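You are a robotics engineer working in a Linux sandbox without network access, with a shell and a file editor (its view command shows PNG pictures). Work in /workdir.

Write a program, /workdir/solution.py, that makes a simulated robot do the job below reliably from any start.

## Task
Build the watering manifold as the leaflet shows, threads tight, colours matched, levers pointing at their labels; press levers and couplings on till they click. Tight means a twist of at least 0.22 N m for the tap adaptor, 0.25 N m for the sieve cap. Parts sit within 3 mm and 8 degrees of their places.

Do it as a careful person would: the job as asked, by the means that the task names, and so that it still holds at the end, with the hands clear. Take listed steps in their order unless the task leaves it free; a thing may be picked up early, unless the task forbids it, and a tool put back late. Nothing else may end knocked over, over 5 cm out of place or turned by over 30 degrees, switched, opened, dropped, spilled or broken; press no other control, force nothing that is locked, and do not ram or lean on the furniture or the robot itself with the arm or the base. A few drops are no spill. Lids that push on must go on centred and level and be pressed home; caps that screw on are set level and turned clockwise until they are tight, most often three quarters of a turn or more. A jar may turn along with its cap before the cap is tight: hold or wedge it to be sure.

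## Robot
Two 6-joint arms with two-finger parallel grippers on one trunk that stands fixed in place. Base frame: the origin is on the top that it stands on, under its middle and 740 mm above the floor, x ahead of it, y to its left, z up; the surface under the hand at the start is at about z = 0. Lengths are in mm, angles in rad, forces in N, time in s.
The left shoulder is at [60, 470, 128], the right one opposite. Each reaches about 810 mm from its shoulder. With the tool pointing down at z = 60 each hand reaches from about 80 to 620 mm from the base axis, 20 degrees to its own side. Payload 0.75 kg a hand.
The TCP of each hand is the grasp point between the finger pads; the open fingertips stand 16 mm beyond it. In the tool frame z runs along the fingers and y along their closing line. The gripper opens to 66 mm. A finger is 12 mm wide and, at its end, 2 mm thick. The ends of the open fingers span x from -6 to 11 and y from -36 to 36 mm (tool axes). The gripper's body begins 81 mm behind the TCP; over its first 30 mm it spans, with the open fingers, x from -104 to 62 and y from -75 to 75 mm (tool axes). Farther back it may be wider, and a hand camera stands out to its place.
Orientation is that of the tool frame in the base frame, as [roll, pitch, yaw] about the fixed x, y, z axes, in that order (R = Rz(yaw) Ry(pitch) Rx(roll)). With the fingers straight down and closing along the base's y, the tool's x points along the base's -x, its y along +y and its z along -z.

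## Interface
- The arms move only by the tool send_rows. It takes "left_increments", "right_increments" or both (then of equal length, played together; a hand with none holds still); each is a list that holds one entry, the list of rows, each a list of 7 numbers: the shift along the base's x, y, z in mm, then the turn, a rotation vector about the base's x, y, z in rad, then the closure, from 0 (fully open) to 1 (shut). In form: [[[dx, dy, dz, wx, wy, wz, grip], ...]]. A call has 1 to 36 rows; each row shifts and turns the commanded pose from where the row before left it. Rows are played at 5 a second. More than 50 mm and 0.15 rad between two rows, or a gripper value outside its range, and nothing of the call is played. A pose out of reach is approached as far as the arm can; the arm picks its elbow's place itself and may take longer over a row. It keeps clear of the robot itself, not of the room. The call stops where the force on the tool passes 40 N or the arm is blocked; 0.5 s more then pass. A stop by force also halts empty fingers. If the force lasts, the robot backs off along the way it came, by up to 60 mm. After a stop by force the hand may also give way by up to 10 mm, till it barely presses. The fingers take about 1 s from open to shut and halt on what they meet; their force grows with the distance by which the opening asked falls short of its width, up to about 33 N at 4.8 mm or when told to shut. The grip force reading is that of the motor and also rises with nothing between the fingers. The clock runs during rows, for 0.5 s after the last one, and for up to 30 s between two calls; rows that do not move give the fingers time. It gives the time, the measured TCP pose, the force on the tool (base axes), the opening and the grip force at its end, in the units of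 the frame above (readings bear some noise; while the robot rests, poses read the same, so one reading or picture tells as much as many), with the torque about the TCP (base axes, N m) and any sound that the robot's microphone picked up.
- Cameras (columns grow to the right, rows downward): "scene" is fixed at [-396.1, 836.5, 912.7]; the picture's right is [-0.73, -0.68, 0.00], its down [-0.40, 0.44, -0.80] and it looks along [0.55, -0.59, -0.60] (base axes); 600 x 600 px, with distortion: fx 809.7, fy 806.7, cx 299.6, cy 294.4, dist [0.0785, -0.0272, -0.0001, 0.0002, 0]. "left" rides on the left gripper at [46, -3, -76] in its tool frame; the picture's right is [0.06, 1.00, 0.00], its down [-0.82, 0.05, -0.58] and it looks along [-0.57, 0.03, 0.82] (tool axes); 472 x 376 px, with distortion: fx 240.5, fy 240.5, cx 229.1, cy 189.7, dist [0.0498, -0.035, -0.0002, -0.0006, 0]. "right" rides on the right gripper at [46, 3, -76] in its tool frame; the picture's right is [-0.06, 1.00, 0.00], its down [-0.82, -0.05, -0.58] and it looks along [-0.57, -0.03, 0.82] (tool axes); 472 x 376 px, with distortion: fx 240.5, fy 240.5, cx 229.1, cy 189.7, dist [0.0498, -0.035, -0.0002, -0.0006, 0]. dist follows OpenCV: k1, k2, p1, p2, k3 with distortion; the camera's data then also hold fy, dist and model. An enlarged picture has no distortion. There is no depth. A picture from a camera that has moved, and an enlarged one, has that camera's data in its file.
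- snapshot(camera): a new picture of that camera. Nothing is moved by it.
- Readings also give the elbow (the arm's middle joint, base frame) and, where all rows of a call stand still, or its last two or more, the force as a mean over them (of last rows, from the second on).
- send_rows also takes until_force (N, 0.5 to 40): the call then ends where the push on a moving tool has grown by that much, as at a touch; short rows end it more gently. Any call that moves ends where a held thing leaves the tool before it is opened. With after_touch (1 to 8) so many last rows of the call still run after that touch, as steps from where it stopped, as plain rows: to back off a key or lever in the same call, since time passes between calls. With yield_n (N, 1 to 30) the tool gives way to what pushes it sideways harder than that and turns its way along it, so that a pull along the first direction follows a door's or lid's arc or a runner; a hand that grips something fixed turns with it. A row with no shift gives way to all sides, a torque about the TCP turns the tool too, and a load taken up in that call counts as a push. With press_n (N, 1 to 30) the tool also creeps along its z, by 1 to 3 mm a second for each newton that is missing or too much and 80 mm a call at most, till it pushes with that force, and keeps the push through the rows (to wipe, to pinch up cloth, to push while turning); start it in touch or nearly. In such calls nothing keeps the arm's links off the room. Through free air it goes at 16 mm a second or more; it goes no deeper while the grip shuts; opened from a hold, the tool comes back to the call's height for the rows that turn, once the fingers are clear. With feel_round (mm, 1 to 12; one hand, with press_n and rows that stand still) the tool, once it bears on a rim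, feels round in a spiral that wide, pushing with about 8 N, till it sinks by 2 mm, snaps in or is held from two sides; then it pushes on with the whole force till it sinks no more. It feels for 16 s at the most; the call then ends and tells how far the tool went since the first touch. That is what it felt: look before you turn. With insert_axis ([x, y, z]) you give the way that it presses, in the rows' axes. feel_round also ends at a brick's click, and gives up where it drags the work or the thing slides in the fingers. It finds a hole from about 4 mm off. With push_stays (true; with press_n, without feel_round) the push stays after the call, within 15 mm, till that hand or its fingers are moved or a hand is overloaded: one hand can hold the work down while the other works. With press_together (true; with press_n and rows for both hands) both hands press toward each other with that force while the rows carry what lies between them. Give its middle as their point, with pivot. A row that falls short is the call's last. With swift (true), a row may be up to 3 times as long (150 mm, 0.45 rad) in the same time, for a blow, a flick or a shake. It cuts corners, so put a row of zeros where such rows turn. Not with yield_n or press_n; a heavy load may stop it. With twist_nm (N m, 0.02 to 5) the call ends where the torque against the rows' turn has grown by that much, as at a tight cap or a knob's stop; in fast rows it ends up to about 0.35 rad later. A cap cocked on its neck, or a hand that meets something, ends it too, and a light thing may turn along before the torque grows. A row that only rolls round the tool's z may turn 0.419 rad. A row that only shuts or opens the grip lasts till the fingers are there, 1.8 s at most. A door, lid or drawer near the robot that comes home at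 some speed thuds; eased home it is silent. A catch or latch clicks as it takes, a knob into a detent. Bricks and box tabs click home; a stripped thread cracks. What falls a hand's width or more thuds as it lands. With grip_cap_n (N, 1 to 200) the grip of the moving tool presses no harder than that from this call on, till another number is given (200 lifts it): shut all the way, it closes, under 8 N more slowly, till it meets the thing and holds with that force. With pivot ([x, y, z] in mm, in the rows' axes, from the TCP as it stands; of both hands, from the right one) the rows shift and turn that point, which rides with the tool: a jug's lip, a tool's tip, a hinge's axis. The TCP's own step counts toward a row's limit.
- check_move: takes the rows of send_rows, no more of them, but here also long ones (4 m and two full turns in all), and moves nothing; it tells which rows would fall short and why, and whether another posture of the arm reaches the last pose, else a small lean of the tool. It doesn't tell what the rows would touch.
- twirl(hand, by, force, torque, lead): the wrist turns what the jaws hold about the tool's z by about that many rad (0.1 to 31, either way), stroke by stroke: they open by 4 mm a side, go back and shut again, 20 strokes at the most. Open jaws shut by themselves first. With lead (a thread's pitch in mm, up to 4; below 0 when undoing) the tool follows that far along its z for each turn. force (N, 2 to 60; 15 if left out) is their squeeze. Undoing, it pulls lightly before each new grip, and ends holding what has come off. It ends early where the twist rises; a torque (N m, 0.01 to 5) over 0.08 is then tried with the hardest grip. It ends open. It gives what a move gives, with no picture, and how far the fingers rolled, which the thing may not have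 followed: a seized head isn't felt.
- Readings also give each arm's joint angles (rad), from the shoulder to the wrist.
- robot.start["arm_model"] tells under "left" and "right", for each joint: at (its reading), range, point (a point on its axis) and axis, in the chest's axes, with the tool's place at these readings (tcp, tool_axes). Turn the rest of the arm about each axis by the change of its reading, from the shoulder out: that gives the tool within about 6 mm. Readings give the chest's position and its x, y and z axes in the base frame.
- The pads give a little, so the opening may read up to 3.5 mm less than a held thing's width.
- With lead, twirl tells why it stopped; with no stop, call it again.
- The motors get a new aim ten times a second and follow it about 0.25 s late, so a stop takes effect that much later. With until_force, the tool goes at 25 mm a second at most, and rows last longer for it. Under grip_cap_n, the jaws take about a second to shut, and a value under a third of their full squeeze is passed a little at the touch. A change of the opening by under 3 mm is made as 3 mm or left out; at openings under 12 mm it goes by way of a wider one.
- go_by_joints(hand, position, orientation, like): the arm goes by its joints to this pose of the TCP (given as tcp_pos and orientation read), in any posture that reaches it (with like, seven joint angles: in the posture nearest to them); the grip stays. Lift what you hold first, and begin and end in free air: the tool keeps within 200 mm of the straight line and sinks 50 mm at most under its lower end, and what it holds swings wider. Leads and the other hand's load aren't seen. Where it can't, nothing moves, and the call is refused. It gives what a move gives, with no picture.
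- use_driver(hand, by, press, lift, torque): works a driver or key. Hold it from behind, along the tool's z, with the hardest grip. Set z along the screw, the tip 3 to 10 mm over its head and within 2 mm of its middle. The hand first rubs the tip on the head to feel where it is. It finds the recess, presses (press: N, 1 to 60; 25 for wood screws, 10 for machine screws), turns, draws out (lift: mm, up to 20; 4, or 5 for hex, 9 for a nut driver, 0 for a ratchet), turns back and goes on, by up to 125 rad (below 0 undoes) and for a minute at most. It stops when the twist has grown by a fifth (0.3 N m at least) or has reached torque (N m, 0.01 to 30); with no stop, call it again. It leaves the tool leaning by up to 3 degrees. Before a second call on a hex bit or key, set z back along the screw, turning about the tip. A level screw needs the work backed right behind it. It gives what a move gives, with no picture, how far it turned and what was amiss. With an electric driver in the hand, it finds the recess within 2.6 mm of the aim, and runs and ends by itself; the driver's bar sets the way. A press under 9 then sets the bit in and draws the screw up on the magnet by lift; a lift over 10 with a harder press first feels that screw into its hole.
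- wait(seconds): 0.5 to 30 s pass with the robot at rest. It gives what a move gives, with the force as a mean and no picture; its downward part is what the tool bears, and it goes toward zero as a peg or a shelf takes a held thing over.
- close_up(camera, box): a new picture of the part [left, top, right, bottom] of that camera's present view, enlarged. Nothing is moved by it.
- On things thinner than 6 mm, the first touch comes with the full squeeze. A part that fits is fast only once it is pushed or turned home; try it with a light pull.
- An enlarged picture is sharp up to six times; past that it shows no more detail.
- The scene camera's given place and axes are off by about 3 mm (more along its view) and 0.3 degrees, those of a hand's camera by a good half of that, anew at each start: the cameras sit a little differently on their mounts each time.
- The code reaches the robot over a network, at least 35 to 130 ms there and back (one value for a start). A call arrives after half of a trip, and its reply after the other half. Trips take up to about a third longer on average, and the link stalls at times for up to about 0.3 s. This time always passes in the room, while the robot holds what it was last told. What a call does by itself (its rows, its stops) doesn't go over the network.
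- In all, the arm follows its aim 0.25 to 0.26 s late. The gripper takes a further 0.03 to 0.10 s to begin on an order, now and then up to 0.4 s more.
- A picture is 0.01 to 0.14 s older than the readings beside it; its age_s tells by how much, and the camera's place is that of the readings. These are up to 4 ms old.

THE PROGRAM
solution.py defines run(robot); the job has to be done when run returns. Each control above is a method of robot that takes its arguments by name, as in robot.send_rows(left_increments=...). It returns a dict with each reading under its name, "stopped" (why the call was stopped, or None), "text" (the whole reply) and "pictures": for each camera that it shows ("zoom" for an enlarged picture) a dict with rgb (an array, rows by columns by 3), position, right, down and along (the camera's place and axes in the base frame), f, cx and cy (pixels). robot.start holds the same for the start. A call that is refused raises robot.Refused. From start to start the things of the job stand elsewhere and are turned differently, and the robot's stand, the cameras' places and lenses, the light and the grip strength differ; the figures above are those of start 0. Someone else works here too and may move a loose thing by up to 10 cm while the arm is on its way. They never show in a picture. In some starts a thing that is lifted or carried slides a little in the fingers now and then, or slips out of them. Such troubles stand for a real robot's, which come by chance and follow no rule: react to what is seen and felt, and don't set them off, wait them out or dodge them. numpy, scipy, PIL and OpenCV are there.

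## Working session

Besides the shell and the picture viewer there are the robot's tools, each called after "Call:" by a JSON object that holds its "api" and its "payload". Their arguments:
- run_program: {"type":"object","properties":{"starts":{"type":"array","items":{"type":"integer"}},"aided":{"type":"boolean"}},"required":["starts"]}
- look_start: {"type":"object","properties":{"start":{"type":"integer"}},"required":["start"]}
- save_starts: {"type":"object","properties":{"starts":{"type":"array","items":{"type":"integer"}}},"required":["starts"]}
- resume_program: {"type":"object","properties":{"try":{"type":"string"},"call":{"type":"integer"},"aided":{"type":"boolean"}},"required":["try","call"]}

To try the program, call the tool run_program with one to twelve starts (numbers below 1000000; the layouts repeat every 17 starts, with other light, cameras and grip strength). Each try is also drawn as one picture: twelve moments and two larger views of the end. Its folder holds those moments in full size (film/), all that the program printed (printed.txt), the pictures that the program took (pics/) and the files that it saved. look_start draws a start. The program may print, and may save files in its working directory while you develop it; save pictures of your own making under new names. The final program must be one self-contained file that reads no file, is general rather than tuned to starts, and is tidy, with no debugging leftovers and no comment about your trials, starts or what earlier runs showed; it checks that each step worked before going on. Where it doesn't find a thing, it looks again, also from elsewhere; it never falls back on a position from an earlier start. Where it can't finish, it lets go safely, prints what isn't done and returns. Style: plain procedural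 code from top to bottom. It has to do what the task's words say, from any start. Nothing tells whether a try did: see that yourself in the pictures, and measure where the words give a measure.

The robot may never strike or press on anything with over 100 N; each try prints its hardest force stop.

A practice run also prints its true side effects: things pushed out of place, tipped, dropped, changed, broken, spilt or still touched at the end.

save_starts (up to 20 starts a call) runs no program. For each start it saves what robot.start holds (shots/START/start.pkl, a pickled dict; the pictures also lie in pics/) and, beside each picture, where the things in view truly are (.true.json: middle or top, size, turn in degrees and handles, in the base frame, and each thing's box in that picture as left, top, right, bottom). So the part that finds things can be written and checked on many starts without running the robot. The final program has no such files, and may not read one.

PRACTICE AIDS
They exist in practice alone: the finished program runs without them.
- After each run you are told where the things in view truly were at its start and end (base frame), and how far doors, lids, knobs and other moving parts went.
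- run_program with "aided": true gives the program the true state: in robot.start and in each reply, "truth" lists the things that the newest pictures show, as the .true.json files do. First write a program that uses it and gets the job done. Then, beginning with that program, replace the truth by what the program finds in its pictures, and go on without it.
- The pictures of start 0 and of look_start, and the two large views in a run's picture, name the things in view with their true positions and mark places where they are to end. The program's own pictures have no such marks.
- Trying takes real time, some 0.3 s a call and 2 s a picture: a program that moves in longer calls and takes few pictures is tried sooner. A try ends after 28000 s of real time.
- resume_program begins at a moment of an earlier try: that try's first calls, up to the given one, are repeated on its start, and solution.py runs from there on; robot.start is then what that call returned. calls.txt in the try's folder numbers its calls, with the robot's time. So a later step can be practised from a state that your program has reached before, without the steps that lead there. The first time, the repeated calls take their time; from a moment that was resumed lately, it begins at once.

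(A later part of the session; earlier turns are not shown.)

```bash
cd /workdir; cat src/b_shapes.py src/f_handle.py
```

```text
# ---------------------------------------------------------------- what the things look like

# Hue range (degrees) and strength ramp of the coloured materials; brightness range of the neutral ones.
HUES = {"red": (-28, 20, 0.45, 0.65), "orange": (-67, -30, 0.55, 0.75), "yellow": (-102, -70, 0.62, 0.85),
        "blue": (85, 170, 0.05, 0.27), "green": (-170, -112, 0.12, 0.3), "brass": (-95, -50, 0.25, 0.5),
        "clay": (-50, -15, 0.5, 0.65)}
SHADES = {"white": (0.95, 9), "grey": (0.3, 2.2), "black": (0, 0.8), "plain": (0, 9)}
# The table's usual brightness, and the logarithms of its red and its blue against its green.
WOOD = (115.0, 0.23, -0.24)

# The board's frame lies on the table under the middle of the four outlets, with y toward the sieve.
OUTLET_Y = dict(zip(COLOURS, (97.5, 32.5, -32.5, -97.5)))
SOCKET_Y, STEM_X, LABEL_X = 177.5, -65.0, -105.0
PLATE_TOP, DISC_TOP, STEM_TOP, NECK_TOP, SOCKET_TOP = 14.0, 35.6, 46.0, 66.3, 83.3


def board_solids():
    solids = [block("board", (-114.8, -137.1, 2), (39, 221.7, PLATE_TOP)),
              block("green", (-19.4, -122.2, 13.2), (19.4, 201.2, 49.8), 7.5),
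              block("unknown", (-19.4, -122.2, PLATE_TOP), (19.4, 201.2, 19)),
              turned("unknown", [(PLATE_TOP, 22), (21, 22)], 0, SOCKET_Y, 16),
              turned("green", [(PLATE_TOP, 21.1), (SOCKET_TOP, 22.4)], 0, SOCKET_Y),
              turned("bore", [(SOCKET_TOP, 16.2), (SOCKET_TOP + 0.05, 16.2)], 0, SOCKET_Y),
              block("unknown", (-13, 200, 18), (13, 236, 44), 7)]
    for colour, y in OUTLET_Y.items():
        stem = [(DISC_TOP, 3.3), (STEM_TOP - 1, 3.3), (STEM_TOP, 2.3)]
        solids += [block(colour, (LABEL_X - 8, y - 28, PLATE_TOP), (LABEL_X + 8, y + 28, PLATE_TOP + 0.1)),
                   turned("green", [(43, 13.4), (NECK_TOP, 13.4)], 0, y),
                   turned("bore", [(NECK_TOP, 8.43), (NECK_TOP + 0.05, 8.43)], 0, y),
                   block("green", (STEM_X, y - 9.7, 12.7), (0, y + 9.7, 33), 8.8),
                   turned("green", [(PLATE_TOP, 13.6), (DISC_TOP, 13.6)], STEM_X, y),
                   solid("brass", [(STEM_X + i * r, y + j * r, z) for z, r in stem for i in (-1, 1) for j in (-1, 1)])]
    return solids + [turned("grey", [(PLATE_TOP, 3.85), (PLATE_TOP + 0.6, 3.85)], x, y, 16)
                     for x in (29.4, -79.8) for y in (212.3, -128.7)]


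def part_solids(kind, colour):
    """A part as it sits on the manifold, with the origin in the middle of its underside."""
    if kind == "sieve":
        return [turned("black", [(0, 14.3), (1.2, 15.5), (5.3, 15.5)]), turned("mesh", [(5.3, 14.8), (40.7, 14.8)]),
                turned("black", [(40.7, 15.5), (44.8, 15.5), (46.2, 14.1)])]
    if kind == "cap":
        return [turned("black", [(0, 27.2), (24.3, 27.2), (26.7, 24.8)])]
    if kind == "valve":
        return [turned("black", [(0, 7), (0.8, 7.8), (14, 7.8)]), turned("white", [(14, 10.45), (22.1, 10.45), (23, 9.55)]),
                turned("black", [(23, 4.8), (23.2, 4.8)])]
    if kind == "adaptor":
        return [turned("grey", [(0, 18.75), (22.2, 18.75), (23, 18)]), turned("grey", [(23, 7.7), (41, 7.7), (43.1, 5.6)]),
                turned("black", [(43.1, 3.8), (43.2, 3.8)])]
    if kind == "lever":
        return [block(colour, (-10, -10, 0), (10, 10, 16), 1.3), block(colour, (-36, -6, 0.3), (-8, 6, 16.2), 3)]
    return [turned(colour, [(0, 14.5), (0.6, 15.1), (21.5, 15.1), (22.1, 14.5)]),
            turned(colour, [(22.1, 12), (34.9, 12), (36.1, 10.8)]), turned("black", [(36.1, 5.3), (45, 5.55), (50, 4.3)])]


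def finger_solids(opening):
    """The fingers as they hide things from the hand's camera, in the tool's frame."""
    sections = [(17, -7, 7.5, 3.5), (-70, -22, 26, 35)]
    return [solid("unknown", [(x, side * (opening / 2 + y), z) for z, back, front, thick in sections
                              for x in (back, front) for y in (-1, thick)]) for side in (-1, 1)]


def hand_balls(opening):
    """Balls, (x, y, z, radius) each, that cover the fingers, their rail, the cameras and the wrist, in the tool's frame."""
    balls = []
    for back in (1, 5, 10, 16, 24, 34, 46, 61, 78):
        radius, flare = min(1 + 0.215 * back, 14), min(back, 61)
        balls += [(x, side * (opening / 2 + radius), 16 - back, 1.1 * radius) for side in (-1, 1)
                  for x in np.linspace(-6 - 0.41 * flare + radius, 6 + 0.27 * flare - radius, 3)]
    balls += [(x, y, -88, 18) for x in (-14, 10) for y in np.linspace(-60, 60, 7)] + [(47, 0, -85, 17)]
    balls += [(x, y, z, 18) for x, z in ((-99, -110), (-80, -120), (-58, -126)) for y in (-12, 12)]
    return np.array(balls + [(-10, 0, z, 38) for z in (-120, -150, -180, -200)])


BOARD = board_solids()
LEAFLET = [solid("unknown", [(x, y, z) for x, z in ((0, 0), (148, 264), (200, 0)) for y in (-211, 211)])]
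POT = [turned("unknown", [(0, 54), (137, 79)], sides=16)]
TRAY = [solid("unknown", [(i * x, j * y, z) for x, y, z in ((146, 96, 0), (156, 105, 52)) for i in (-1, 1) for j in (-1, 1)])]
POST = [turned("unknown", [(0, 58), (125, 58)], sides=16), turned("unknown", [(125, 40), (400, 40)], -35, sides=8)]
ARM_FOOT = [turned("unknown", [(0, 108), (12, 108)], -10, sides=16), turned("unknown", [(0, 70), (150, 60)], sides=16)]
# The robot keeps its hands out of this space round each arm's foot.
KEEP_OUT = [turned("unknown", [(0, 126), (90, 126)], sides=24)]

# Spots by which the large things are recognised: a colour, 1 if they have it or -1 if they lack it, and the spots.
BOARD_MARKS = [("green", 1, [(0, y, 50) for y in range(-110, 160, 12)]),
               ("green", 1, [(x, y, 34) for x in (-70, -55, -40) for y in OUTLET_Y.values()]),
               *((colour, 1, [(LABEL_X, y + step, PLATE_TOP) for step in range(-24, 25, 8)]) for colour, y in OUTLET_Y.items())]
LEAFLET_MARKS = [("white", sign, [(0.49 * up, y, max(0.87 * up, 0)) for up, y in [(7 * sign, y) for y in range(-200, 201, 20)]
                                  + [(up, side * (210 - 7 * sign)) for up in range(10, 200, 20) for side in (-1, 1)]])
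                 for sign in (1, -1)]
TRAY_MARKS = [("green", sign, [(x * (150 - 9 * sign), y * (100 - 9 * sign), 50) for x in np.linspace(-1, 1, 13)
                               for y in np.linspace(-1, 1, 9) if 1 in (abs(x), abs(y))]) for sign in (1, -1)]
POT_MARKS = [("clay", 1, [(r * np.cos(a), r * np.sin(a), z) for z, r in ((15, 48), (70, 60), (130, 72))
                          for a in np.arange(12) * np.pi / 6])]


# ---------------------------------------------------------------- picking up and putting down

# A part's width across the grip that fits it, the height of that grip's middle, and how far the fingertips reach past that.
GRIPS = {"sieve": (31, 40, 5.5), "cap": (54.4, 14, 8), "valve": (21, 18.5, 3), "adaptor": (37.5, 12, 7),
         "lever": (20, 9, 3.5), "coupling": (30, 14, 6)}
FINGERTIP = 16.0
# How much wider than the part the fingers open.
PLAY = 12.0
# The fingers lean about their closing line; at the tipping lean a quarter turn just keeps the gripper off the table.
PLAIN_LEANS, TIPPING_LEAN = (0.0, -0.25, 0.25, -0.5, 0.5, -0.7, 0.7), 0.66


def grasps(part, place, leans):
    """Poses of the tool, in the part's frame, that hold it squarely. A lying round part may also be taken from its side."""
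    _, height, beyond = GRIPS[part.kind]
    level = pose(axes=levelled(part.kind, place[:3, :3]))
    sites, rolls = [((0, 0, height), turn(Z * angle) @ X) for angle in np.arange(24) * np.pi / 12], (0.0,)
    if part.kind == "lever":
        sites = [(middle, sign * level[:3, axis]) for axis in range(3) for sign in (1, -1) if abs(level[2, axis]) < 0.5
                 for middle in ([(0, 0, height), (-24, 0, 8)] if axis else [(-13, 0, 8)])]
    elif tips_left(place) == 1:
        sites, rolls = [((0, 0, min(height, 28)), sign * np.cross(Z, level[:3, 2])) for sign in (1, -1)], (0.0, -0.3, 0.3)
    floor = max(apply(place, corners_of(part.solids))[:, 2].min(), 0)
    for (middle, line), lean, roll in product(sites, leans, rolls):
        down = turn(line * lean) @ -Z
        axes = turn(Z * roll) @ level[:3, :3].T @ np.transpose([np.cross(line, down), line, down])
        up = place[2, :3] @ axes
        drop = 6 * abs(up[0]) + (breadth(part, pose(middle - FINGERTIP * axes[:, 2], axes)) + PLAY) / 2 * abs(up[1])
        depth = min(beyond, (apply(place, middle)[2] - floor - 3 - drop) / max(-up[2], 0.1))
        if depth > -4:
            yield pose(middle + axes[:, 2] * (depth - FINGERTIP), axes)


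def rough_grasps(part):
    """Poses of the tool, in the part's frame, that take it anyhow, each with how far it is from a square grip."""
    sites = [middle_of(part.solids, pose())] + [body["middle"] for body in part.solids if body["radius"] > 10]
    lengthwise = X if part.kind == "lever" else Z
    for site, angle, lean, roll in product(sites, np.arange(24) * np.pi / 12, (0, -0.3, 0.3, -0.6, 0.6), (0, -0.3, 0.3)):
        axes = part.place[:3, :3].T @ turn(Z * angle) @ turn(X * roll) @ turn(Y * lean) @ DOWN
        grasp = pose(site + axes[:, 2] * (2 - FINGERTIP), axes)
        slant = np.arcsin(min(abs(axes[:, 1] @ lengthwise), 1))
        if min(slant, np.pi / 2 - slant) < 0.45 and breadth(part, grasp) < 60:
            span = between_pads(part, grasp)
            yield shifted(grasp, axes[:, 1] * (span.min() + span.max()) / 2), min(slant, np.pi / 2 - slant) + length(site - sites[0]) / 60


def between_pads(part, grasp):
    """Where along the closing line the corners lie of those of a part's solids that come between the fingers."""
    bodies = [apply(inverse(grasp), body["points"]) for body in part.solids]
    return np.concatenate([body[:, 1] for body in bodies if body[:, 0].min() < 4 and body[:, 0].max() > -4
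                           and body[:, 2].min() < FINGERTIP + 1] or [[0.0]])


def breadth(part, grasp):
    return float(np.ptp(between_pads(part, grasp)))


def backed(tool, distance):
    return shifted(tool, -distance * tool[:3, 2])


def room_at(arm, tool, width, bodies, rise=15):
    """The gap that the hand keeps as it comes to a grasp along its fingers and rises from it; -inf if that is out of reach."""
    if not all(reachable(arm, near, 0.03) for near in (tool, backed(tool, 30), shifted(tool, rise * Z))):
        return -np.inf
    balls = hand_balls(min(width + PLAY, 66))
    if (apply(tool, balls[:, :3])[:, 2] - balls[:, 3] < np.where(balls[:, 2] < -70, 6, 0)).any():
        return -np.inf
    way = [backed(tool, back) for back in (0, 12, 28, 48, 70)] + [shifted(tool, height * Z) for height in (15, 30)]
    as_read = links(arm, joints_for(arm, tool))[0]
    return gap(swept(balls, way), bodies, gap(swept(balls, [as_read]), [arm.keep_out], 15))


def strain(arm, tool):
    """How awkward a pose is for the arm, in mm of room that it is worth."""
    joints = joints_for(arm, tool)
    tight = np.maximum(0.4 - np.minimum(joints - LOWEST, HIGHEST - joints), 0).sum()
    return 25 * tight + 20 * np.arccos(min(-tool[2, 2], 1)) + abs(joints[5] - joints[0])


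def alike(first, second, distance=12):
    return length((first - second)[:3, 3]) < distance and length(turn_of(inverse(first) @ second)) < 0.35


def has_failed(job, arm, tool):
    return any(taker is arm and alike(tool, failed) for taker, failed in job.failed_grasps)


def clear_grasps(job, part, place, leans, least_room=0.0):
    """The arms and grasps that have room to take a part from a place, the easiest first. leans holds each hand's."""
    bodies, options = bodies_of(job, part), []
    for hand in leans:
        arm = job.arms[hand]
        for grasp in grasps(part, place, leans[hand]):
            tool = place @ grasp
            room = room_at(arm, tool, breadth(part, grasp), bodies)
            if room > least_room and not has_failed(job, arm, tool):
                variety = 4 * job.setbacks * job.dice.random()
                options.append((strain(arm, tool) - room - 3 * min(room, 5) + variety, arm, grasp))
    return [option[1:] for option in sorted(options, key=lambda option: option[0])]


def look_at(job, arm, part, reach):
    """Finds a known part anew in the hand's camera, within reach mm of where it was."""
    middle = middle_of(part.solids, part.place)
    view = zoom(job, arm.hand, middle, 28 + reach)
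    if not view:
        return False
    others = view["hand"] + near_to(bodies_of(job, part), middle)
    yaw = 1e-3 if part.kind != "lever" and tips_left(part.place) != 1 else 0.015 * reach
    pixels = reach * view["f"] / length(middle - view["camera"][:3, 3])
    place, score = match(view, part.solids, part.place, others, [reach, reach, 2, 1e-3, 1e-3, yaw], pixels, 0.5)
    if part.fallen and score < SURE:
        askew = match(view, part.solids, part.place, others, np.multiply(ASKEW, reach / 22), pixels, 0.5)
        place, score = askew if askew[1] > score + 0.08 else (place, score)
    if score > 0.47:
        part.place = right_way_up(view, part.key, place, others) if part.fallen else place
    return score > 0.47


def held_pose(arm):
    return tool_pose(arm) @ arm.load.in_hand


def holds(arm):
    return arm.load is not None and -4.5 < arm.width - arm.load.width < 2.5


def look_in_hand(job, arm):
    """Measures how the held part sits between the fingers, in which it may have slid. Tells whether it was seen there."""
    part, tool = arm.load, tool_pose(arm)
    if not holds(arm):
        raise Trouble(f"the {part.kind} has slipped out of the fingers")
    start, about = tool @ part.gripped, pose(apply(tool, (0, 0, 8)), tool[:3, :3])
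    view = zoom(job, arm.hand, middle_of(part.solids, start), 0.63 * length(np.ptp(corners_of(part.solids), axis=0)))
    others = view["hand"] + [job.fixtures["board"]]
    place, score = match(view, part.solids, start, others, [1.5, 1.5, 1.5, 0.01, 0.015, 0.01], 12, 0.3, about)
    if score < 0.65:
        slid, slid_score = match(view, part.solids, start, others, [5, 1.5, 5, 0.02, 0.2, 0.02], 50, 0.3, about)
        if slid_score > max(score + 0.15, 0.55):
            place, score, part.gripped = slid, slid_score, inverse(tool) @ slid
    if score > 0.45:
        part.in_hand = inverse(tool) @ place
    return score > 0.45


def close_on(job, arm, part):
    """Shuts the fingers on a part. One that lay askew may turn as they shut, and so prove wider or narrower."""
    arm.load = part
    part.gripped = part.in_hand = inverse(tool_pose(arm)) @ part.place
    set_opening(job, arm, 0)
    if not holds(arm) and part.fallen and arm.width > 7:
        part.width = arm.width + 1.5
    if not holds(arm):
        raise Trouble(f"the fingers closed to {arm.width} mm on the {part.kind}")


def pick(job, arm, part, grasp):
    """Takes a part with this grasp, looking again on the way down in case it has been moved."""
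    take_turn(job, arm.hand)
    part.width, tool = breadth(part, grasp), part.place @ grasp
    arm.opening = min(part.width + PLAY, 66)
    job.failed_grasps.append((arm, tool))
    travel(job, arm, raised(arm, tool, 70, -tool[:3, 2]))
    for reach, back in ((22, 30), (5, 8)):
        if not look_at(job, arm, part, reach):
            forget(job, part)
            job.lost = part.key, middle_of(part.solids, part.place)
            raise Trouble(f"the {part.kind} is no longer where it was")
        found = part.place @ grasp
        turned_over = length(turn_of(inverse(tool) @ found)) > 0.7
        if turned_over or not alike(tool, found, 6) and room_at(arm, found, part.width, bodies_of(job, part)) < -1:
            raise Trouble(f"the {part.kind} lies otherwise than it seemed to")
        move(job, arm, raised(arm, found, back, -tool[:3, 2]))
    settle(job, arm, found)
    if length((tool_pose(arm) - found)[:3, 3]) > 5:
        raise Trouble(f"the hand doesn't get down to the {part.kind}")
    part.origin = part.place
    close_on(job, arm, part)
    part.in_hand[1, 3] = inverse(grasp)[1, 3]
    job.failed_grasps.pop()


def lift(job, arm):
    move(job, arm, raised(arm, tool_pose(arm), 30))
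    look_in_hand(job, arm)


def draw_back(job, arm, opening):
    """Takes the push off, opens the fingers so far and draws them away."""
    ease_off(job, arm)
    set_opening(job, arm, opening, True)
    tool = tool_pose(arm)
    move(job, arm, raised(arm, tool, 45, -tool[:3, 2]))


def let_go(job, arm):
    part = arm.load
    part.place, arm.load = held_pose(arm), None
    draw_back(job, arm, part.width + PLAY)


def sink(job, arm, goal, highest, free):
    """Lowers the tool step by step over a pose till something bears it. Down to free it is in free air."""
    for height in np.arange(highest, -11, -2.5):
        creep(job, arm, shifted(goal, height * Z), height < free)
        if arm.push > TOUCH:
            break


def put_down(job, arm, place):
    """Sets the held part on the table, levelled as far as the hand has room for that."""
    part, bodies = arm.load, bodies_of(job)
    planned = place @ inverse(part.in_hand)
    travel(job, arm, raised(arm, planned, 35))
    look_in_hand(job, arm)
    goal = place @ inverse(part.in_hand)
    if room_at(arm, goal, part.width, bodies) < 0:
        goal = resting(part.solids, (planned @ part.in_hand)[:3, :3], middle_of(part.solids, place)) @ inverse(part.in_hand)
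    move(job, arm, shifted(goal, 6 * Z))
    sink(job, arm, goal, 3, 0)
    let_go(job, arm)
    part.place = resting(part.solids, at_rest(part.kind, place), middle_of(part.solids, part.place))


def free_spots(job, part, arms):
    """Free spots on the table, first those that are handy for all these arms."""
    bodies = bodies_of(job, part)
    spots = [np.array((x, y, 0.0)) for x in range(100, 420, 25) for y in range(-400, 401, 25)]
    spots.sort(key=lambda spot: max(max(abs(length((spot - arm.shoulder)[:2]) - 400), 30) for arm in arms)
               + 0.1 * length(spot - part.place[:3, 3]))
    return (spot for spot in spots if gap(np.array([(*spot[:2], z, 30) for z in (6, 30)]), bodies) > 12)


def set_downs(job, arm, part, grasp, axes, taker):
    """Poses with these axes, at any heading, in which an arm with this grasp can set a part on the table."""
    bodies = bodies_of(job, part)
    for spot in islice(free_spots(job, part, [arm, taker]), 24):
        places = [resting(part.solids, turn(Z * yaw) @ axes, spot) for yaw in np.arange(16) * np.pi / 8]
        options = [(room_at(arm, place @ grasp, breadth(part, grasp), bodies), place) for place in places]
        options = sorted(((strain(arm, place @ grasp) - room, place) for room, place in options if room > 9), key=lambda option: option[0])
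        round_on_top = part.kind != "lever" and abs(axes[2, 2]) > 0.9
        yield from (place for _, place in options[:1 if round_on_top else None])
```

```bash
cd /workdir; cat src/h_build.py
```

```text
# ---------------------------------------------------------------- fitting the parts

# The leaflet's steps. For each part: the heights of its underside where it meets its seat, under which it has surely
# found that, and when it is home; and the twist reading (N m) at which its thread is surely tight.
STEPS = [("sieve", SOCKET_TOP, 60.0, 50.8, 0), ("cap", SOCKET_TOP, 82.2, 74.3, 0.45),
         ("valve", NECK_TOP, 60.0, 54.2, 0), ("adaptor", 68.0, 66.3, 58.5, 0.42),
         ("lever", STEM_TOP, 40.0, 35.2, 0), ("coupling", 101.5, 87.0, 81.0, 0)]
# The parts that are pressed on, with the height of the face on which the fingertips bear.
PRESSED = {"lever": 16.0, "coupling": 36.1}
STROKE_END = 2.65
# Where to aim, try after try, if a part doesn't go in.
NUDGES = [(0, 0), (0, 0), (1, 0), (-1, 0), (0, 1), (0, -1), (0, 0), (2, 0), (-2, 0),
          (1.3, 1.3), (-1.3, -1.3), (1.3, -1.3), (-1.3, 1.3)]


def list_seats(job):
    """All seats in the leaflet's order; within a step, those farthest from the arms come first."""
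    seats = []
    for kind, entry, engaged, home, twist in STEPS:
        spots = {"plain": (0, SOCKET_Y)} if kind in ("sieve", "cap") else {
            colour: (STEM_X * (kind == "lever"), y) for colour, y in OUTLET_Y.items()}
        step = [SimpleNamespace(key=(kind, colour if kind in PRESSED else "plain"), spot=spot, twist=twist,
                                entry=entry, engaged=engaged, home=home,
                                name=kind if colour == "plain" else f"{kind} of the {colour} outlet")
                for colour, spot in spots.items()]
        seats += sorted(step, key=lambda seat: abs(seat_pose(job, seat)[1, 3]))
    return seats


def sight_seat(job, arm, seat, hiding):
    """The seat's pose as the hand's camera sees the board from here, or else as the calibration has it."""
    solids, board = job.fixtures["board"]
    spot = apply(board, (*seat.spot, seat.entry))
    view = zoom(job, arm.hand, spot, 70)
    if view:
        place, share, _ = fit(view, solids, board, view["hand"] + hiding, [2, 2, 1] + [0.002] * 3, pose(spot), 16)
        board = place if share > 0.35 else board
    return seat_pose(job, seat, board)


def set_on(job, arm, seat):
    """Lowers the held part onto its seat, guided by the hand's camera. Returns the seat's pose."""
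    part, entry = arm.load, seat.entry - seat.home
    turning = seating(job, arm, part, inverse(part.in_hand), seat, -3)
    if turning is None:
        raise Trouble(f"the {part.kind} sits badly in the hand")
    travel(job, arm, raised(arm, seat_pose(job, seat) @ turning @ inverse(part.in_hand), entry + 35))
    look_in_hand(job, arm)
    move(job, arm, raised(arm, seat_pose(job, seat) @ turning @ inverse(part.in_hand), entry + 12))
    for nudge in NUDGES:
        if not look_in_hand(job, arm):
            raise Trouble(f"the {part.kind} is not seen as it should be in the hand")
        home = sight_seat(job, arm, seat, [(part.solids, held_pose(arm))])
        goal = shifted(home, (*nudge, 0)) @ turning @ inverse(part.in_hand)
        job.clicked = False
        sink(job, arm, goal, entry + 8, entry - 1)
        if held_pose(arm)[2, 3] - home[2, 3] < seat.engaged - seat.home:
            return home
        ease_off(job, arm)
        move(job, arm, raised(arm, goal, entry + 11))
    raise Trouble(f"the {part.kind} doesn't go onto its seat")


def comes_off(job, arm):
    """Whether a light pull lifts the held part off its seat."""
    start = tool_pose(arm)
    for height in np.arange(2, 15, 2):
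        creep(job, arm, shifted(start, height * Z), True)
        if arm.push < -TOUCH:
            ease_off(job, arm)
            return False
    return True


def press_home(job, arm, part):
    """Presses a part down with the fingertips on its top, ever harder till it clicks."""
    top = apply(part.place, (0, 0, PRESSED[part.kind]))
    axes = plumb(arm, top)[:3, :3]
    if room_at(arm, pose(top + FINGERTIP * Z, axes), part.width, bodies_of(job, part)) < 2:
        axes = tool_pose(arm)[:3, :3]
    goal = pose(top - FINGERTIP * axes[:, 2], axes)
    settle(job, arm, shifted(goal, 4 * Z))
    set_opening(job, arm, 0)
    sink(job, arm, goal, 1.5, 0)
    for force in range(7, 38, 3):
        if job.clicked or arm.push > 30:
            break
        send(job, arm, [bearing(arm, pose((*goal[:2, 3], tool_pose(arm)[2, 3]), axes), force)] * 2, True)
    draw_back(job, arm, part.width + PLAY)
    if not job.clicked:
        raise Trouble(f"the {part.kind} doesn't click home")


def plumb(arm, spot):
    """The tool's pose if it stood upright over a spot, at its present height and heading."""
    tool = tool_pose(arm)
    return pose((*spot[:2], tool[2, 3]), turn(Z * (heading(tool[:3, 1]) - np.pi / 2)) @ DOWN)


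def grip_anew(job, arm, home):
    """Lets go of the part on its thread, turns the hand back and takes hold again."""
    part = arm.load
    part.place, arm.load = shifted(home, np.clip(held_pose(arm)[2, 3] - home[2, 3], 0, 7) * Z), None
    _, height, beyond = GRIPS[part.kind]
    level = part.place[2, 3] + height + FINGERTIP - beyond
    ease_off(job, arm)
    set_opening(job, arm, part.width + PLAY)
    settle(job, arm, pose((*home[:2, 3], level), plumb(arm, home[:, 3])[:3, :3]))
    aim = arm.joints + arm.slack
    send(job, arm, [np.append(aim[:5], roll) for roll in np.arange(aim[5], -STROKE_END - 0.07, -0.14)], False)
    settle(job, arm, pose((*home[:2, 3], level), plumb(arm, home[:, 3])[:3, :3]))
    close_on(job, arm, part)


def screw_tight(job, arm, seat, home):
    """Turns the held part clockwise under a light push, stroke by stroke, till the twist shows that it is tight."""
    if tool_pose(arm)[2, 2] > -np.cos(0.05):
        grip_anew(job, arm, home)
    turned_by, firm = 0.0, 0
    while turned_by < 32:
        if arm.joints[5] > STROKE_END:
            grip_anew(job, arm, home)
        step = min(0.26, STROKE_END + 0.08 - arm.joints[5]) if arm.twist < 0.16 else 0.05
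        aim = bearing(arm, plumb(arm, home[:, 3]), 3)
        aim[5] = arm.joints[5] + arm.slack[5] + step
        send(job, arm, [aim], True)
        turned_by, firm = turned_by + step, firm + (arm.twist > seat.twist - 0.1)
        if arm.twist > seat.twist and firm > 1 or firm > 9:
            return
    raise Trouble(f"the {arm.load.kind} doesn't come tight")


def sight_seated(job, arm, part, seat, least_score=0.4):
    """How far a part lies off its home, as a pose, if the hand's camera sees it on its seat."""
    home = sight_seat(job, arm, seat, [(part.solids, part.place)])
    start = shifted(home, Z * np.clip(part.place[2, 3] - home[2, 3], 0, 20))
    solids, board = job.fixtures["board"]
    view = zoom(job, arm.hand, middle_of(part.solids, start), 45)
    if not view:
        return None
    others = view["hand"] + [(solids, home @ inverse(seat_pose(job, seat)) @ board)]
    place, score = match(view, part.solids, start, others, [0.7, 0.7, 8, 0.02, 0.02, 0.05], 45, 0.15)
    return inverse(home) @ place if score > least_score else None


def inspect(job, arm, part, seat):
    """Looks whether a part that was let go sits home on its seat, from other sides too if it doesn't seem to."""
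    start, seen = tool_pose(arm), False
    for roll in (0, 0.8, -0.8):
        if roll:
            higher = raised(arm, start, 25, -start[:3, 2]) @ pose(axes=turn(Z * roll))
            if not reachable(arm, higher):
                continue
            travel(job, arm, higher)
        miss = sight_seated(job, arm, part, seat)
        if miss is not None:
            part.place, seen = seat_pose(job, seat) @ miss, True
            if length(miss[:2, 3]) < 2 and -3 < miss[2, 3] < 2.5 and length(turn_of(miss)[:3 if part.kind == "lever" else 2]) < 0.1:
                return
    if not seen:
        forget(job, part)
        job.lost = part.key, seat_pose(job, seat)[:3, 3]
    raise Trouble(f"the {part.kind} is not " + ("home" if seen else "seen on its seat"))


def install(job, seat):
    job.seat = seat
    part = choose(job, seat)
    seated = on_seat(job, part, seat)
    arm = fetch(job, part, seat)
    if seated and not comes_off(job, arm):
        home = sight_seat(job, arm, seat, [(part.solids, held_pose(arm))])
    else:
        lift(job, arm)
        home = set_on(job, arm, seat)
    if seat.twist:
        screw_tight(job, arm, seat, home)
    let_go(job, arm)
    if part.kind in PRESSED and not job.clicked:
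        part.place[:2, 3] = home[:2, 3]
        press_home(job, arm, part)
    inspect(job, arm, part, seat)
    forget(job, part)
    job.needed[seat.key] -= 1
    job.parts = [other for other in job.parts if job.needed[other.key]]
    solids, board = job.fixtures["board"]
    fitted = [solid(body["colour"], body["points"] + (*seat.spot, seat.home)) for body in part.solids]
    job.fixtures["board"] = (solids + fitted, board)


# ---------------------------------------------------------------- the whole job

def empty_hand(job, arm):
    """Lets go of what a hand holds where that is borne, or else sets it on the table."""
    part = arm.load
    if not holds(arm):
        forget(job, part)
        job.lost, arm.load = (part.key, tool_pose(arm)[:3, 3] * [1, 1, 0]), None
        set_opening(job, arm, part.width + PLAY)
        return
    part.place = held_pose(arm)
    lowest = apply(part.place, corners_of(part.solids))[:, 2].min()
    if lowest < 3 or on_seat(job, part, job.seat) and lowest < job.seat.engaged + 1:
        let_go(job, arm)
        return
    move(job, arm, raised(arm, tool_pose(arm), 20))
    place = next(set_downs(job, arm, part, inverse(part.in_hand), at_rest(part.kind, part.place), arm), part.origin)
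    put_down(job, arm, place)


def search_seat(job, seat):
    """Looks whether a part that has gone astray sits on its seat."""
    home = seat_pose(job, seat)
    arm = take_turn(job, nearest_hand(job, home[:3, 3]))
    yaw = heading(home[:3, 3] - arm.shoulder)
    look_from(job, arm, home[:3, 3] - turn(Z * yaw) @ (70 * X), yaw, False, home[:3, 3])
    for height in (0, seat.entry - seat.home):
        part = make_part(seat.key, shifted(home, height * Z), 1.0)
        miss = sight_seated(job, arm, part, seat, 0.6)
        if miss is not None:
            part.place = home @ miss
            if on_seat(job, part, seat):
                job.parts.append(part)
                return


def recover(job):
    """Empties the hands after some trouble, draws them up, and looks for a part that has gone astray."""
    for arm in job.arms.values():
        if arm.load:
            empty_hand(job, arm)
        if tool_pose(arm)[2, 3] < 130:
            draw_back(job, arm, max(arm.opening, 25))
    if job.lost:
        key, spot = job.lost
        if key == job.seat.key and length((spot - seat_pose(job, job.seat)[:3, 3])[:2]) < 60:
            search_seat(job, job.seat)
        search_around(job, key, spot)
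        job.lost = None
        search_everywhere(job, [key], True)


def persist(job, name, step, *arguments):
    """Tries a step till it works, setting things right in between. Tells whether it did."""
    for job.setbacks in range(12):
        try:
            if job.setbacks:
                recover(job)
            step(job, *arguments)
            return True
        except (Trouble, job.robot.Refused) as trouble:
            print(f"{name}: {trouble}")
    return False


def prepare(job):
    """Calibrates both arms on the board, and only then, with the frame settled, finds what stands on the table."""
    views = {}
    for hand in HANDS:
        views[hand] = find_board(job, take_turn(job, hand))
        find_bystanders(job, sum(views.values(), []))
    find_bystanders(job, views["right"] + survey(job, "right") + survey(job, "left"))
    search_everywhere(job, COUNTS, False)


def finish(job):
    for arm in job.arms.values():
        if arm.load:
            empty_hand(job, arm)
        park(job, arm)


def run(robot):
    arms = {hand: make_arm(robot, hand) for hand in HANDS}
    feet = {hand: (ARM_FOOT, pose(arm.shoulder * [1, 1, 0])) for hand, arm in arms.items()}
    job = SimpleNamespace(robot=robot, arms=arms, fixtures={"post": (POST, pose()), **feet}, parts=[], needed=dict(COUNTS),
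                          sightings=[], lighting={}, seat=None, lost=None, clicked=False, failed_grasps=[],
                          dice=np.random.default_rng(1))
    undone = ["everything"]
    if persist(job, "looking round", prepare):
        seats = list_seats(job)
        while seats and persist(job, seats[0].name, install, seats[0]):
            seats.pop(0)
        undone = [seat.name for seat in seats]
    persist(job, "taking the hands away", finish)
    print("Not done: " + ", ".join(undone) if undone else "The manifold is built.")
```

```bash
cd /workdir; cat src/e_find.py
```

```text
# ---------------------------------------------------------------- finding the board and calibrating the arms

# Views of the board for the calibration: turn about the vertical, lean about x and y, distance.
CALIBRATION_VIEWS = [(0, 0, 0, 300), (0, 0, 0, 215), (0.7, 0, 0, 220), (1.4, 0, 0, 230), (1.1, 0.3, 0.1, 240),
                     (0.2, -0.3, -0.3, 230), (-0.6, 0.25, -0.2, 230), (-1.4, 0, 0, 225), (-1.0, -0.25, 0.15, 290),
                     (-0.1, 0.1, 0.25, 230)]


def picture(job, camera, box=None):
    """A view from a camera, placed by the calibration. Its "hand" holds what that camera's hand hides."""
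    height, width = job.robot.start["pictures"][camera]["rgb"].shape[:2]
    reply = job.robot.close_up(camera=camera, box=box or [0, 0, width, height])
    view = {**make_view(reply["pictures"]["zoom"]), "hand": []}
    if camera in job.arms:
        arm = job.arms[camera]
        view["eye"] = tool_pose(arm) @ mount(arm.errors)
        view["camera"] = view["eye"] @ inverse(arm.reading) @ view["camera"]
        view["hand"] = [(finger_solids(arm.width), tool_pose(arm))]
    lighting = job.lighting.setdefault(camera, [])
    lighting += [] if box else table_colour(view, view["hand"] + bodies_of(job))
    balance(view, np.median(lighting or [WOOD], axis=0))
    return view


def zoom(job, camera, middle, radius):
    """An enlarged view of what lies within a radius of a point, or None where that is out of the camera's sight."""
    data = job.robot.start["pictures"][camera]
    lens = pose(data["position"], np.transpose([data["right"], data["down"], data["along"]]))
    if camera in job.arms:
        arm = job.arms[camera]
        lens = tool_pose(arm) @ mount(arm.errors) @ inverse(arm.first_reading) @ lens
    local, size = apply(inverse(lens), middle), np.array(data["rgb"].shape[1::-1])
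    spot = local[:2] / max(local[2], 1) * data["f"] + [data["cx"], data["cy"]]
    if local[2] < 20 or (spot < 0).any() or (spot > size).any():
        return None
    half = size / 2 * np.clip(2 * data["f"] * radius * length(local) / local[2] ** 2 / size[1], 1 / 6, 1)
    spot = np.clip(spot, half, size - half)
    return picture(job, camera, [int(round(value)) for value in (*(spot - half), *(spot + half))])


def thinned(view):
    """A view with no more in it than it takes to look for the large things."""
    maps = {colour: likeness(view, colour) for colour in ("white", "green", "clay")}
    return {"maps": maps, **{name: view[name] for name in ("camera", "f", "centre", "size", "hand")}}


def locate(views, marks, xs, ys, yaws, known=()):
    """The pose on the table at which a thing's marks suit their colours best, and how well they do."""
    grid = np.stack(np.meshgrid(xs, ys, [0.0]), -1).reshape(-1, 1, 3)
    scores = np.zeros((len(yaws), len(grid)))
    for view in views:
        hidden = cover(view, view["hand"] + list(known))
        for colour, sign, spots in marks:
            image = np.where(hidden, 0, sign * likeness(view, colour) - 0.3 * (sign > 0))
            image = cv2.GaussianBlur(image.astype(np.float32), (0, 0), 2.0)
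            image[[0, -1]], image[:, [0, -1]] = 0, 0
            for number, yaw in enumerate(yaws):
                scores[number] += sample(image, project(view, grid + np.array(spots) @ turn(Z * yaw).T)).sum(1)
    number, cell = np.unravel_index(scores.argmax(), scores.shape)
    return pose(grid[cell, 0], turn(Z * yaws[number])), scores.max() / sum(len(spots) for _, _, spots in marks)


def calibrate(job):
    """Finds the board's pose and the arms' errors that best explain all sightings of the board."""
    board = job.fixtures["board"][1]
    arm_spread = [0.02, 0.01, 0.01, 0.04, 0.03, 0.06, 2, 2, 2, 0.004, 0.004, 0.004, 3]
    spread = np.array([100, 100, 0.5] + 2 * arm_spread)

    def misses(values):
        place, result = pose((*values[:2], 0), turn(Z * values[2])), [values[3:] / spread[3:]]
        for hand, joints, seen, weight in job.sightings:
            errors = values[3:].reshape(2, -1)[HANDS.index(hand)]
            miss = inverse(tool_pose(job.arms[hand], joints, errors) @ mount(errors)) @ place @ inverse(seen)
            result.append(weight @ np.append(miss[:3, 3], turn_of(miss)))
        return np.concatenate(result)

    first = np.concatenate([board[:2, 3], [heading(board[:3, 0])]] + [job.arms[hand].errors for hand in HANDS])
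    values = least_squares(misses, first, x_scale=spread, loss="soft_l1", f_scale=3, max_nfev=6).x
    job.fixtures["board"] = (BOARD, pose((*values[:2], 0), turn(Z * values[2])))
    for hand, errors in zip(HANDS, values[3:].reshape(2, -1)):
        job.arms[hand].errors = errors


def sight_board(job, arm, view):
    """Fits the board in a hand's view and takes that into the calibration."""
    place, share = job.fixtures["board"][1], 0
    for reach in (45, 10, 6):
        place, share, information = fit(view, BOARD, place, view["hand"], [15] * 3 + [0.08] * 3, view["eye"], reach)
    if share < 0.55:
        return False
    doubt = np.linalg.inv(information + 1e-3 * np.eye(6)) + np.diag([0.2] * 3 + [0.001] * 3) ** 2
    job.sightings.append((arm.hand, arm.joints, inverse(view["eye"]) @ place, np.linalg.cholesky(np.linalg.inv(doubt)).T))
    calibrate(job)
    return True


def find_board(job, arm):
    """Looks over the table till the board is in sight, then calibrates this arm on it from several sides."""
    side = SIDE[arm.hand]
    for x, y in ((230, 70), (230, 250), (120, 0), (330, 120), (300, 400)):
        travel(job, arm, pose((x, side * y, 280), DOWN))
        view, known = picture(job, arm.hand), job.fixtures.get("board")
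        if not known:
            place, score = locate([view], BOARD_MARKS, np.arange(150, 560, 6), np.arange(-400, 400, 6), np.arange(-0.4, 0.41, 0.05))
            job.fixtures["board"] = (BOARD, place)
        if sight_board(job, arm, view):
            break
        if not known:
            del job.fixtures["board"]
    else:
        raise Trouble("the board is not to be seen")
    views = []
    for yaw, lean_x, lean_y, distance in CALIBRATION_VIEWS:
        board = job.fixtures["board"][1]
        axes = turn([lean_x, lean_y, 0]) @ turn(Z * yaw) @ DOWN
        goal = pose(apply(board, (-40, 40 + 60 * side, 30)) - axes @ (distance * unit(np.array([-0.3, 0, 1])) + [46, 0, -76]), axes)
        goal[0, 3] = min(goal[0, 3], board[0, 3] - 20)
        for _ in range(8):
            if not reachable(arm, goal, 0.1):
                goal[1, 3] += 20 * side
        if reachable(arm, goal):
            travel(job, arm, goal)
            view = picture(job, arm.hand)
            views += [thinned(view)] * sight_board(job, arm, view)
    if len(views) < 5:
        raise Trouble(f"the {arm.hand} arm could not be calibrated")
    return views[3:]


def find_bystanders(job, views):
    """The leaflet's stand and the flower pot are tall enough to be in the gripper's way."""
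    board, steps = job.fixtures["board"], np.arange(-12, 13, 3)
    x, y = board[1][:2, 3]
    for name, solids, marks, xs, ys, yaws in (
            ("leaflet", LEAFLET, LEAFLET_MARKS, (x + 50, x + 330), (y - 300, y + 300), np.arange(-0.3, 0.31, 0.05)),
            ("pot", POT, POT_MARKS, (100, 640), (-850, 850), [0.0]),
            ("tray", TRAY, TRAY_MARKS, (100, 700), (-900, 900), np.arange(-0.3, 0.31, 0.1))):
        place, score = locate(views, marks, np.arange(*xs, 10), np.arange(*ys, 12), yaws, [board])
        if score > 0.1:
            yaws = heading(place[:3, 0]) + steps / 200
            job.fixtures[name] = (solids, locate(views, marks, place[0, 3] + steps, place[1, 3] + steps, yaws, [board])[0])


# ---------------------------------------------------------------- finding the parts

COUNTS = {("sieve", "plain"): 1, ("cap", "plain"): 1, ("valve", "plain"): 4, ("adaptor", "plain"): 4,
          **{(kind, colour): 1 for kind in ("lever", "coupling") for colour in COLOURS}}
SHAPES = {key: part_solids(*key) for key in COUNTS}
# About how high a part's middle lies over what it rests on.
PART_MIDDLE = 15.0
# How far a part that lies on its side dips toward its thin end: these always do, and these may after a fall.
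DIPS, NOSE_DIPS = {"valve": 0.19, "lever": 0.14}, {"adaptor": 0.52, "coupling": 0.21}
# The outline of these parts is the same both ways up: radii just inside and outside the hollow in their underside.
HOLLOWS = {"cap": (20.5, 24.0), "lever": (2.4, 6.5)}
# The score of a sighting that needs no second look.
SURE = 0.75
# How far off its expected pose a part may be that leans on something.
ASKEW = [15, 15, 8, 0.3, 0.3, 0.3]


def corners_of(solids):
    return np.vstack([part["points"] for part in solids])


def middle_of(solids, place):
    corners = corners_of(solids)
    return apply(place, (corners.min(0) + corners.max(0)) / 2)


def resting(solids, axes, spot):
    """The pose of a part with these axes that rests on the table with its middle over a spot."""
    place = pose((0, 0, -(corners_of(solids) @ axes.T)[:, 2].min()), axes)
    return shifted(place, (np.append(spot[:2], 0) - middle_of(solids, place)) * [1, 1, 0])


def tips_left(place):
    """How many quarter turns a part in this pose is from standing upright."""
    return int(round(np.arccos(np.clip(place[2, 2], -1, 1)) / (np.pi / 2)))


def levelled(kind, axes):
    """The axes nearest to these with which a part has an end or a side squarely up."""
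    up = axes[2]
    sides = [X, Y] if kind == "lever" else [unit(up * [1, 1, 0])]
    rest = max((sign * side for side in sides + [Z] for sign in (1, -1)), key=lambda side: side @ up)
    return axes @ turn(unit(np.cross(rest, up)) * np.arccos(min(rest @ up, 1)))


def at_rest(kind, axes):
    """The axes nearest to these with which a part rests on a flat top."""
    axes = levelled(kind, axes[:3, :3])
    thick_end = axes[:, 0 if kind == "lever" else 2]
    return turn(np.cross(thick_end, Z) * DIPS.get(kind, 0) * (tips_left(axes) == 1)) @ axes


def postures(kind, fallen):
    """The ways in which a part may be turned as it rests on the table, as far as its outline tells them apart."""
    yaws = [turn(Z * angle) for angle in np.arange(16) * np.pi / 8]
    tipped = [at_rest(kind, yaw @ turn(Y * np.pi / 2)) for yaw in yaws]
    if kind == "lever":
        return yaws + (tipped[:8] + [at_rest(kind, yaw @ turn(X * np.pi / 2)) for yaw in yaws]) * fallen
    if fallen and kind in NOSE_DIPS:
        return yaws[:1] + tipped + [axes @ turn(Y * NOSE_DIPS[kind]) for axes in tipped]
    upturned = [turn(Y * np.pi)] * (fallen and kind in ("cap", "valve"))
    return yaws[:1] + tipped[:8 if kind == "sieve" else 16] * (fallen or kind == "coupling") + upturned


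def right_way_up(view, key, place, others):
    """A part's pose, turned over if the end that faces the camera shows a hollow where it should have none, or the reverse."""
    solids, facing = SHAPES[key], unit(apply(inverse(place), view["camera"][:3, 3]))[2]
    if key[0] not in HOLLOWS or abs(facing) < 0.6:
        return place
    top, circle = corners_of(solids)[:, 2].max() * Z, np.array([turn(Z * angle) @ X for angle in np.arange(24) * np.pi / 12])
    inner, outer = (project(view, apply(place, radius * circle + top * (facing > 0))) for radius in HOLLOWS[key[0]])
    seen = np.isin(cast(view, outer, [(solids, place)] + others)[0], range(len(solids)))
    seen &= ((outer > 0) & (outer < view["size"])).all(1)
    steps = abs(np.log(sample(view["light"], inner) / sample(view["light"], outer)))[seen]
    return place @ pose(top, turn(X * np.pi)) if seen.sum() > 12 and (np.median(steps) > 0.12) == (facing > 0) else place


def agreement(view, solids, place, others):
    """How well the colours inside a body's outline suit it, and how much of it is in plain view."""
    flat = project(view, apply(place, corners_of(solids)))
    pixels = flat.min(0) + np.mgrid[0.02:1:0.04, 0.02:1:0.04].reshape(2, -1).T * np.ptp(flat, axis=0)
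    whole = cast(view, pixels, [(solids, place)])[0]
    pixels = pixels[(whole >= 0) & ((pixels > 0) & (pixels < view["size"] - 1)).all(1)]
    first = cast(view, pixels, [(solids, place)] + others)[0]
    values = np.concatenate([sample(likeness(view, part["colour"]), pixels[first == number])[:, 0]
                             for number, part in enumerate(solids) if (first == number).any()] + [[0]])
    return values.mean(), len(values) / max((whole >= 0).sum(), 1)


def near_to(bodies, point, distance=130):
    return [(solids, place) for solids, place in bodies if len(solids) > 3 or len(solids) == 1 or length(place[:3, 3] - point) < distance]


def match(view, solids, start, others, spread, reach, plain=0.85, about=None):
    """Fits a part from an expected pose. Returns its pose and a score from 0 to 1."""
    about = pose(middle_of(solids, start)) if about is None else about
    place, share, _ = fit(view, solids, start, others, spread, about, reach)
    if 0.2 < share < 0.75:
        place, share, _ = fit(view, solids, place, others, spread, about, 10)
    suits, visible = agreement(view, solids, place, others)
    tested = len(outline(view, solids, place, others)[0]) / max(len(outline(view, solids, place, [])[0]), 1)
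    return place, share * min(suits / 0.8, 1) * min(visible / plain, tested / (0.8 * plain), 1)


def off_plate(job, spot):
    """How far a spot lies beside the board's plate; below 0 over it."""
    return gap(np.array([(*spot[:2], PLATE_TOP / 2, 0)]), [(BOARD[:1], job.fixtures["board"][1])])


def identify(job, view, bodies, spot, keys, fallen):
    """The part that best explains what a view shows at a spot: its key, pose and score. A fallen one may lie askew."""
    others = view["hand"] + near_to(bodies, spot)
    reach = 14 * view["f"] / length(spot - view["camera"][:3, 3])
    floors, trials = [0] + [PLATE_TOP] * bool(fallen and off_plate(job, spot) < 30), []
    for key in keys:
        for axes, floor in product(postures(key[0], fallen), floors):
            start = shifted(resting(SHAPES[key], axes, spot), floor * Z)
            start = shifted(start, (on_plane(view, project(view, spot), middle_of(SHAPES[key], start)[2]) - spot) * [1, 1, 0])
            points, normals, colours, _ = outline(view, SHAPES[key], start, others, 10.0)
            if len(points) > 15:
                trials.append((best_shift(view, points, normals, colours, reach, reach / 20)[1], key, start))
    if not trials:
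        return None, None, 0
    best = [trial[1:] for trial in sorted(trials, key=lambda trial: -trial[0])[:7 * len(floors) + 2 if fallen else 5]]
    plain = 0.7 if PLATE_TOP in floors else 0.85
    results = [(key, *match(view, SHAPES[key], start, others, [15, 15, 2.5, 0.01, 0.01, 0.3], reach, plain)) for key, start in best]
    if fallen and max(result[2] for result in results) < 0.9:
        results += [(key, *match(view, SHAPES[key], start, others, ASKEW, reach, plain)) for key, start in best]
    key, place, score = max(results, key=lambda result: result[2])
    return key, right_way_up(view, key, place, others), score


def is_gone(job, view, part):
    """Whether a view plainly shows that a part isn't where it was."""
    if length(part.place[:3, 3] - view["camera"][:3, 3]) > 450:
        return False
    suits, visible = agreement(view, part.solids, part.place, view["hand"] + bodies_of(job, part))
    return visible > 0.8 and suits < 0.15


def scan(job, camera, fallen=False, around=None):
    """Adds the parts that a camera sees and that are not yet known for sure, all of them or those around a point."""
    view, tried = picture(job, camera), []
    eye = view["camera"][:3, 3]
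    job.parts = [part for part in job.parts if not is_gone(job, view, part)]
    for colour in ("plain",) + COLOURS:
        keys = [key for key in COUNTS if key[1] == colour and job.needed[key]]
        found = bool(keys)
        while found:
            found = False
            bodies = bodies_of(job, *(part for part in job.parts if doubtful(part)))
            known = [(solids[1:] if fallen and solids[0] is BOARD[0] else solids, place) for solids, place in bodies]
            mask = (likeness(view, colour) > 0.5) & ~cover(view, view["hand"] + known, 2)
            mask = cv2.morphologyEx(mask.astype(np.uint8), cv2.MORPH_OPEN, np.ones((3, 3), np.uint8))
            _, _, stats, centres = cv2.connectedComponentsWithStats(mask)
            for area, centre in zip(stats[1:, cv2.CC_STAT_AREA], centres[1:]):
                spot = on_plane(view, centre, PART_MIDDLE)
                way = spot - eye
                size = area * (way @ view["camera"][:3, 2]) ** 3 / length(way) / view["f"] ** 2
                if not (130 < size < 6000 and -80 < spot[0] < 720 and abs(spot[1]) < 690 and way[2] < -0.5 * length(way)):
                    continue
                if any(length(spot - other) < 5 for other in tried) or around is not None and length(spot - around) > 220:
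                    continue
                tried.append(spot)
                close = zoom(job, camera, spot, 45)
                key, place, score = identify(job, close, bodies, spot, keys, fallen) if close else (None, None, 0)
                found |= bool(score > 0.55 and note_part(job, make_part(key, place, score, fallen)))
    return view


def make_part(key, place, score, fallen=False):
    return SimpleNamespace(key=key, kind=key[0], solids=SHAPES[key], place=place, score=score, fallen=fallen)


def doubtful(part):
    return part.fallen and part.score < SURE


def note_part(job, part):
    """Keeps a sighting of a part, unless it clashes with a fixed thing or with a sure or better sighting."""
    middle = middle_of(part.solids, part.place)
    rivals = [other for other in job.parts if length(middle_of(other.solids, other.place) - middle) < 17]
    cores = [(*apply(part.place, body["middle"]), 0) for body in part.solids if body["radius"] > 10] + [(*middle, 0)]
    if any(other.score >= min(part.score, SURE) for other in rivals) or gap(np.array(cores), bodies_of(job, *rivals)) < -2:
        return False
    for other in rivals:
        forget(job, other)
    job.parts.append(part)
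    return True


def forget(job, part):
    job.parts = [other for other in job.parts if other is not part]


def missing(job):
    """The kinds of which too few parts are known for sure."""
    return [key for key in COUNTS if sum(part.key == key and not doubtful(part) for part in job.parts) < job.needed[key]]


def look_from(job, arm, spot, yaw, fallen, around=None):
    """Scans the table with the tool over a spot, or as near to that as the arm reaches."""
    goal = pose((*spot[:2], 270), turn(Z * yaw) @ DOWN)
    out = unit((goal[:3, 3] - arm.shoulder) * [1, 1, 0])
    for step in (0, -25, 25, -50, 50, -75, -100, -130, -160):
        if reachable(arm, shifted(goal, step * out), 0.05):
            travel(job, arm, shifted(goal, step * out))
            return [thinned(scan(job, arm.hand, fallen, around))]
    return []


# Where a hand looks from to survey its side of the table: x, y outward, and its turn outward.
SURVEY_VIEWS = [(200, 60, 0), (310, 170, 0.1), (290, 150, 1.57), (300, 380, 1.57), (400, 400, 0), (240, 200, -2.9), (330, 560, 1.57)]
FURTHER_VIEWS = [(400, 200, -0.6), (430, 330, 0.6), (330, 330, -1.57), (180, 120, -1.57), (260, 300, 2.6), (430, 540, 0),
                 (270, 560, 2.6), (280, 380, 0), (130, 250, -1.0)]


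def survey(job, hand):
    arm, side = take_turn(job, hand), SIDE[hand]
    return [view for x, y, yaw in SURVEY_VIEWS for view in look_from(job, arm, (x, side * y), side * yaw, False)]


def nearest_hand(job, spot):
    return min(HANDS, key=lambda hand: length(job.arms[hand].shoulder - spot))


def search_around(job, key, spot):
    """Looks for a part near the spot where it was last known, from several sides till it is seen for sure."""
    arm = take_turn(job, nearest_hand(job, spot))
    for swerve, back in ((0, 70), (1.6, 70), (-1.6, 70), (0.8, 150), (-0.8, 150), (0, -20)):
        yaw = heading(spot - arm.shoulder) + swerve
        look_from(job, arm, spot - turn(Z * yaw) @ (back * X), yaw, True, spot)
        if key not in missing(job):
            return


def search_everywhere(job, keys, fallen):
    """Looks all over the table, and at last with the scene camera, till none of these kinds of part is missing."""
    for hand, (x, y, yaw) in product(HANDS, FURTHER_VIEWS + SURVEY_VIEWS * fallen):
        if set(keys) & set(missing(job)):
            look_from(job, take_turn(job, hand), (x, SIDE[hand] * y), SIDE[hand] * yaw, fallen)
    if set(keys) & set(missing(job)):
        for arm in job.arms.values():
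            park(job, arm)
        scan(job, "scene", fallen)
```

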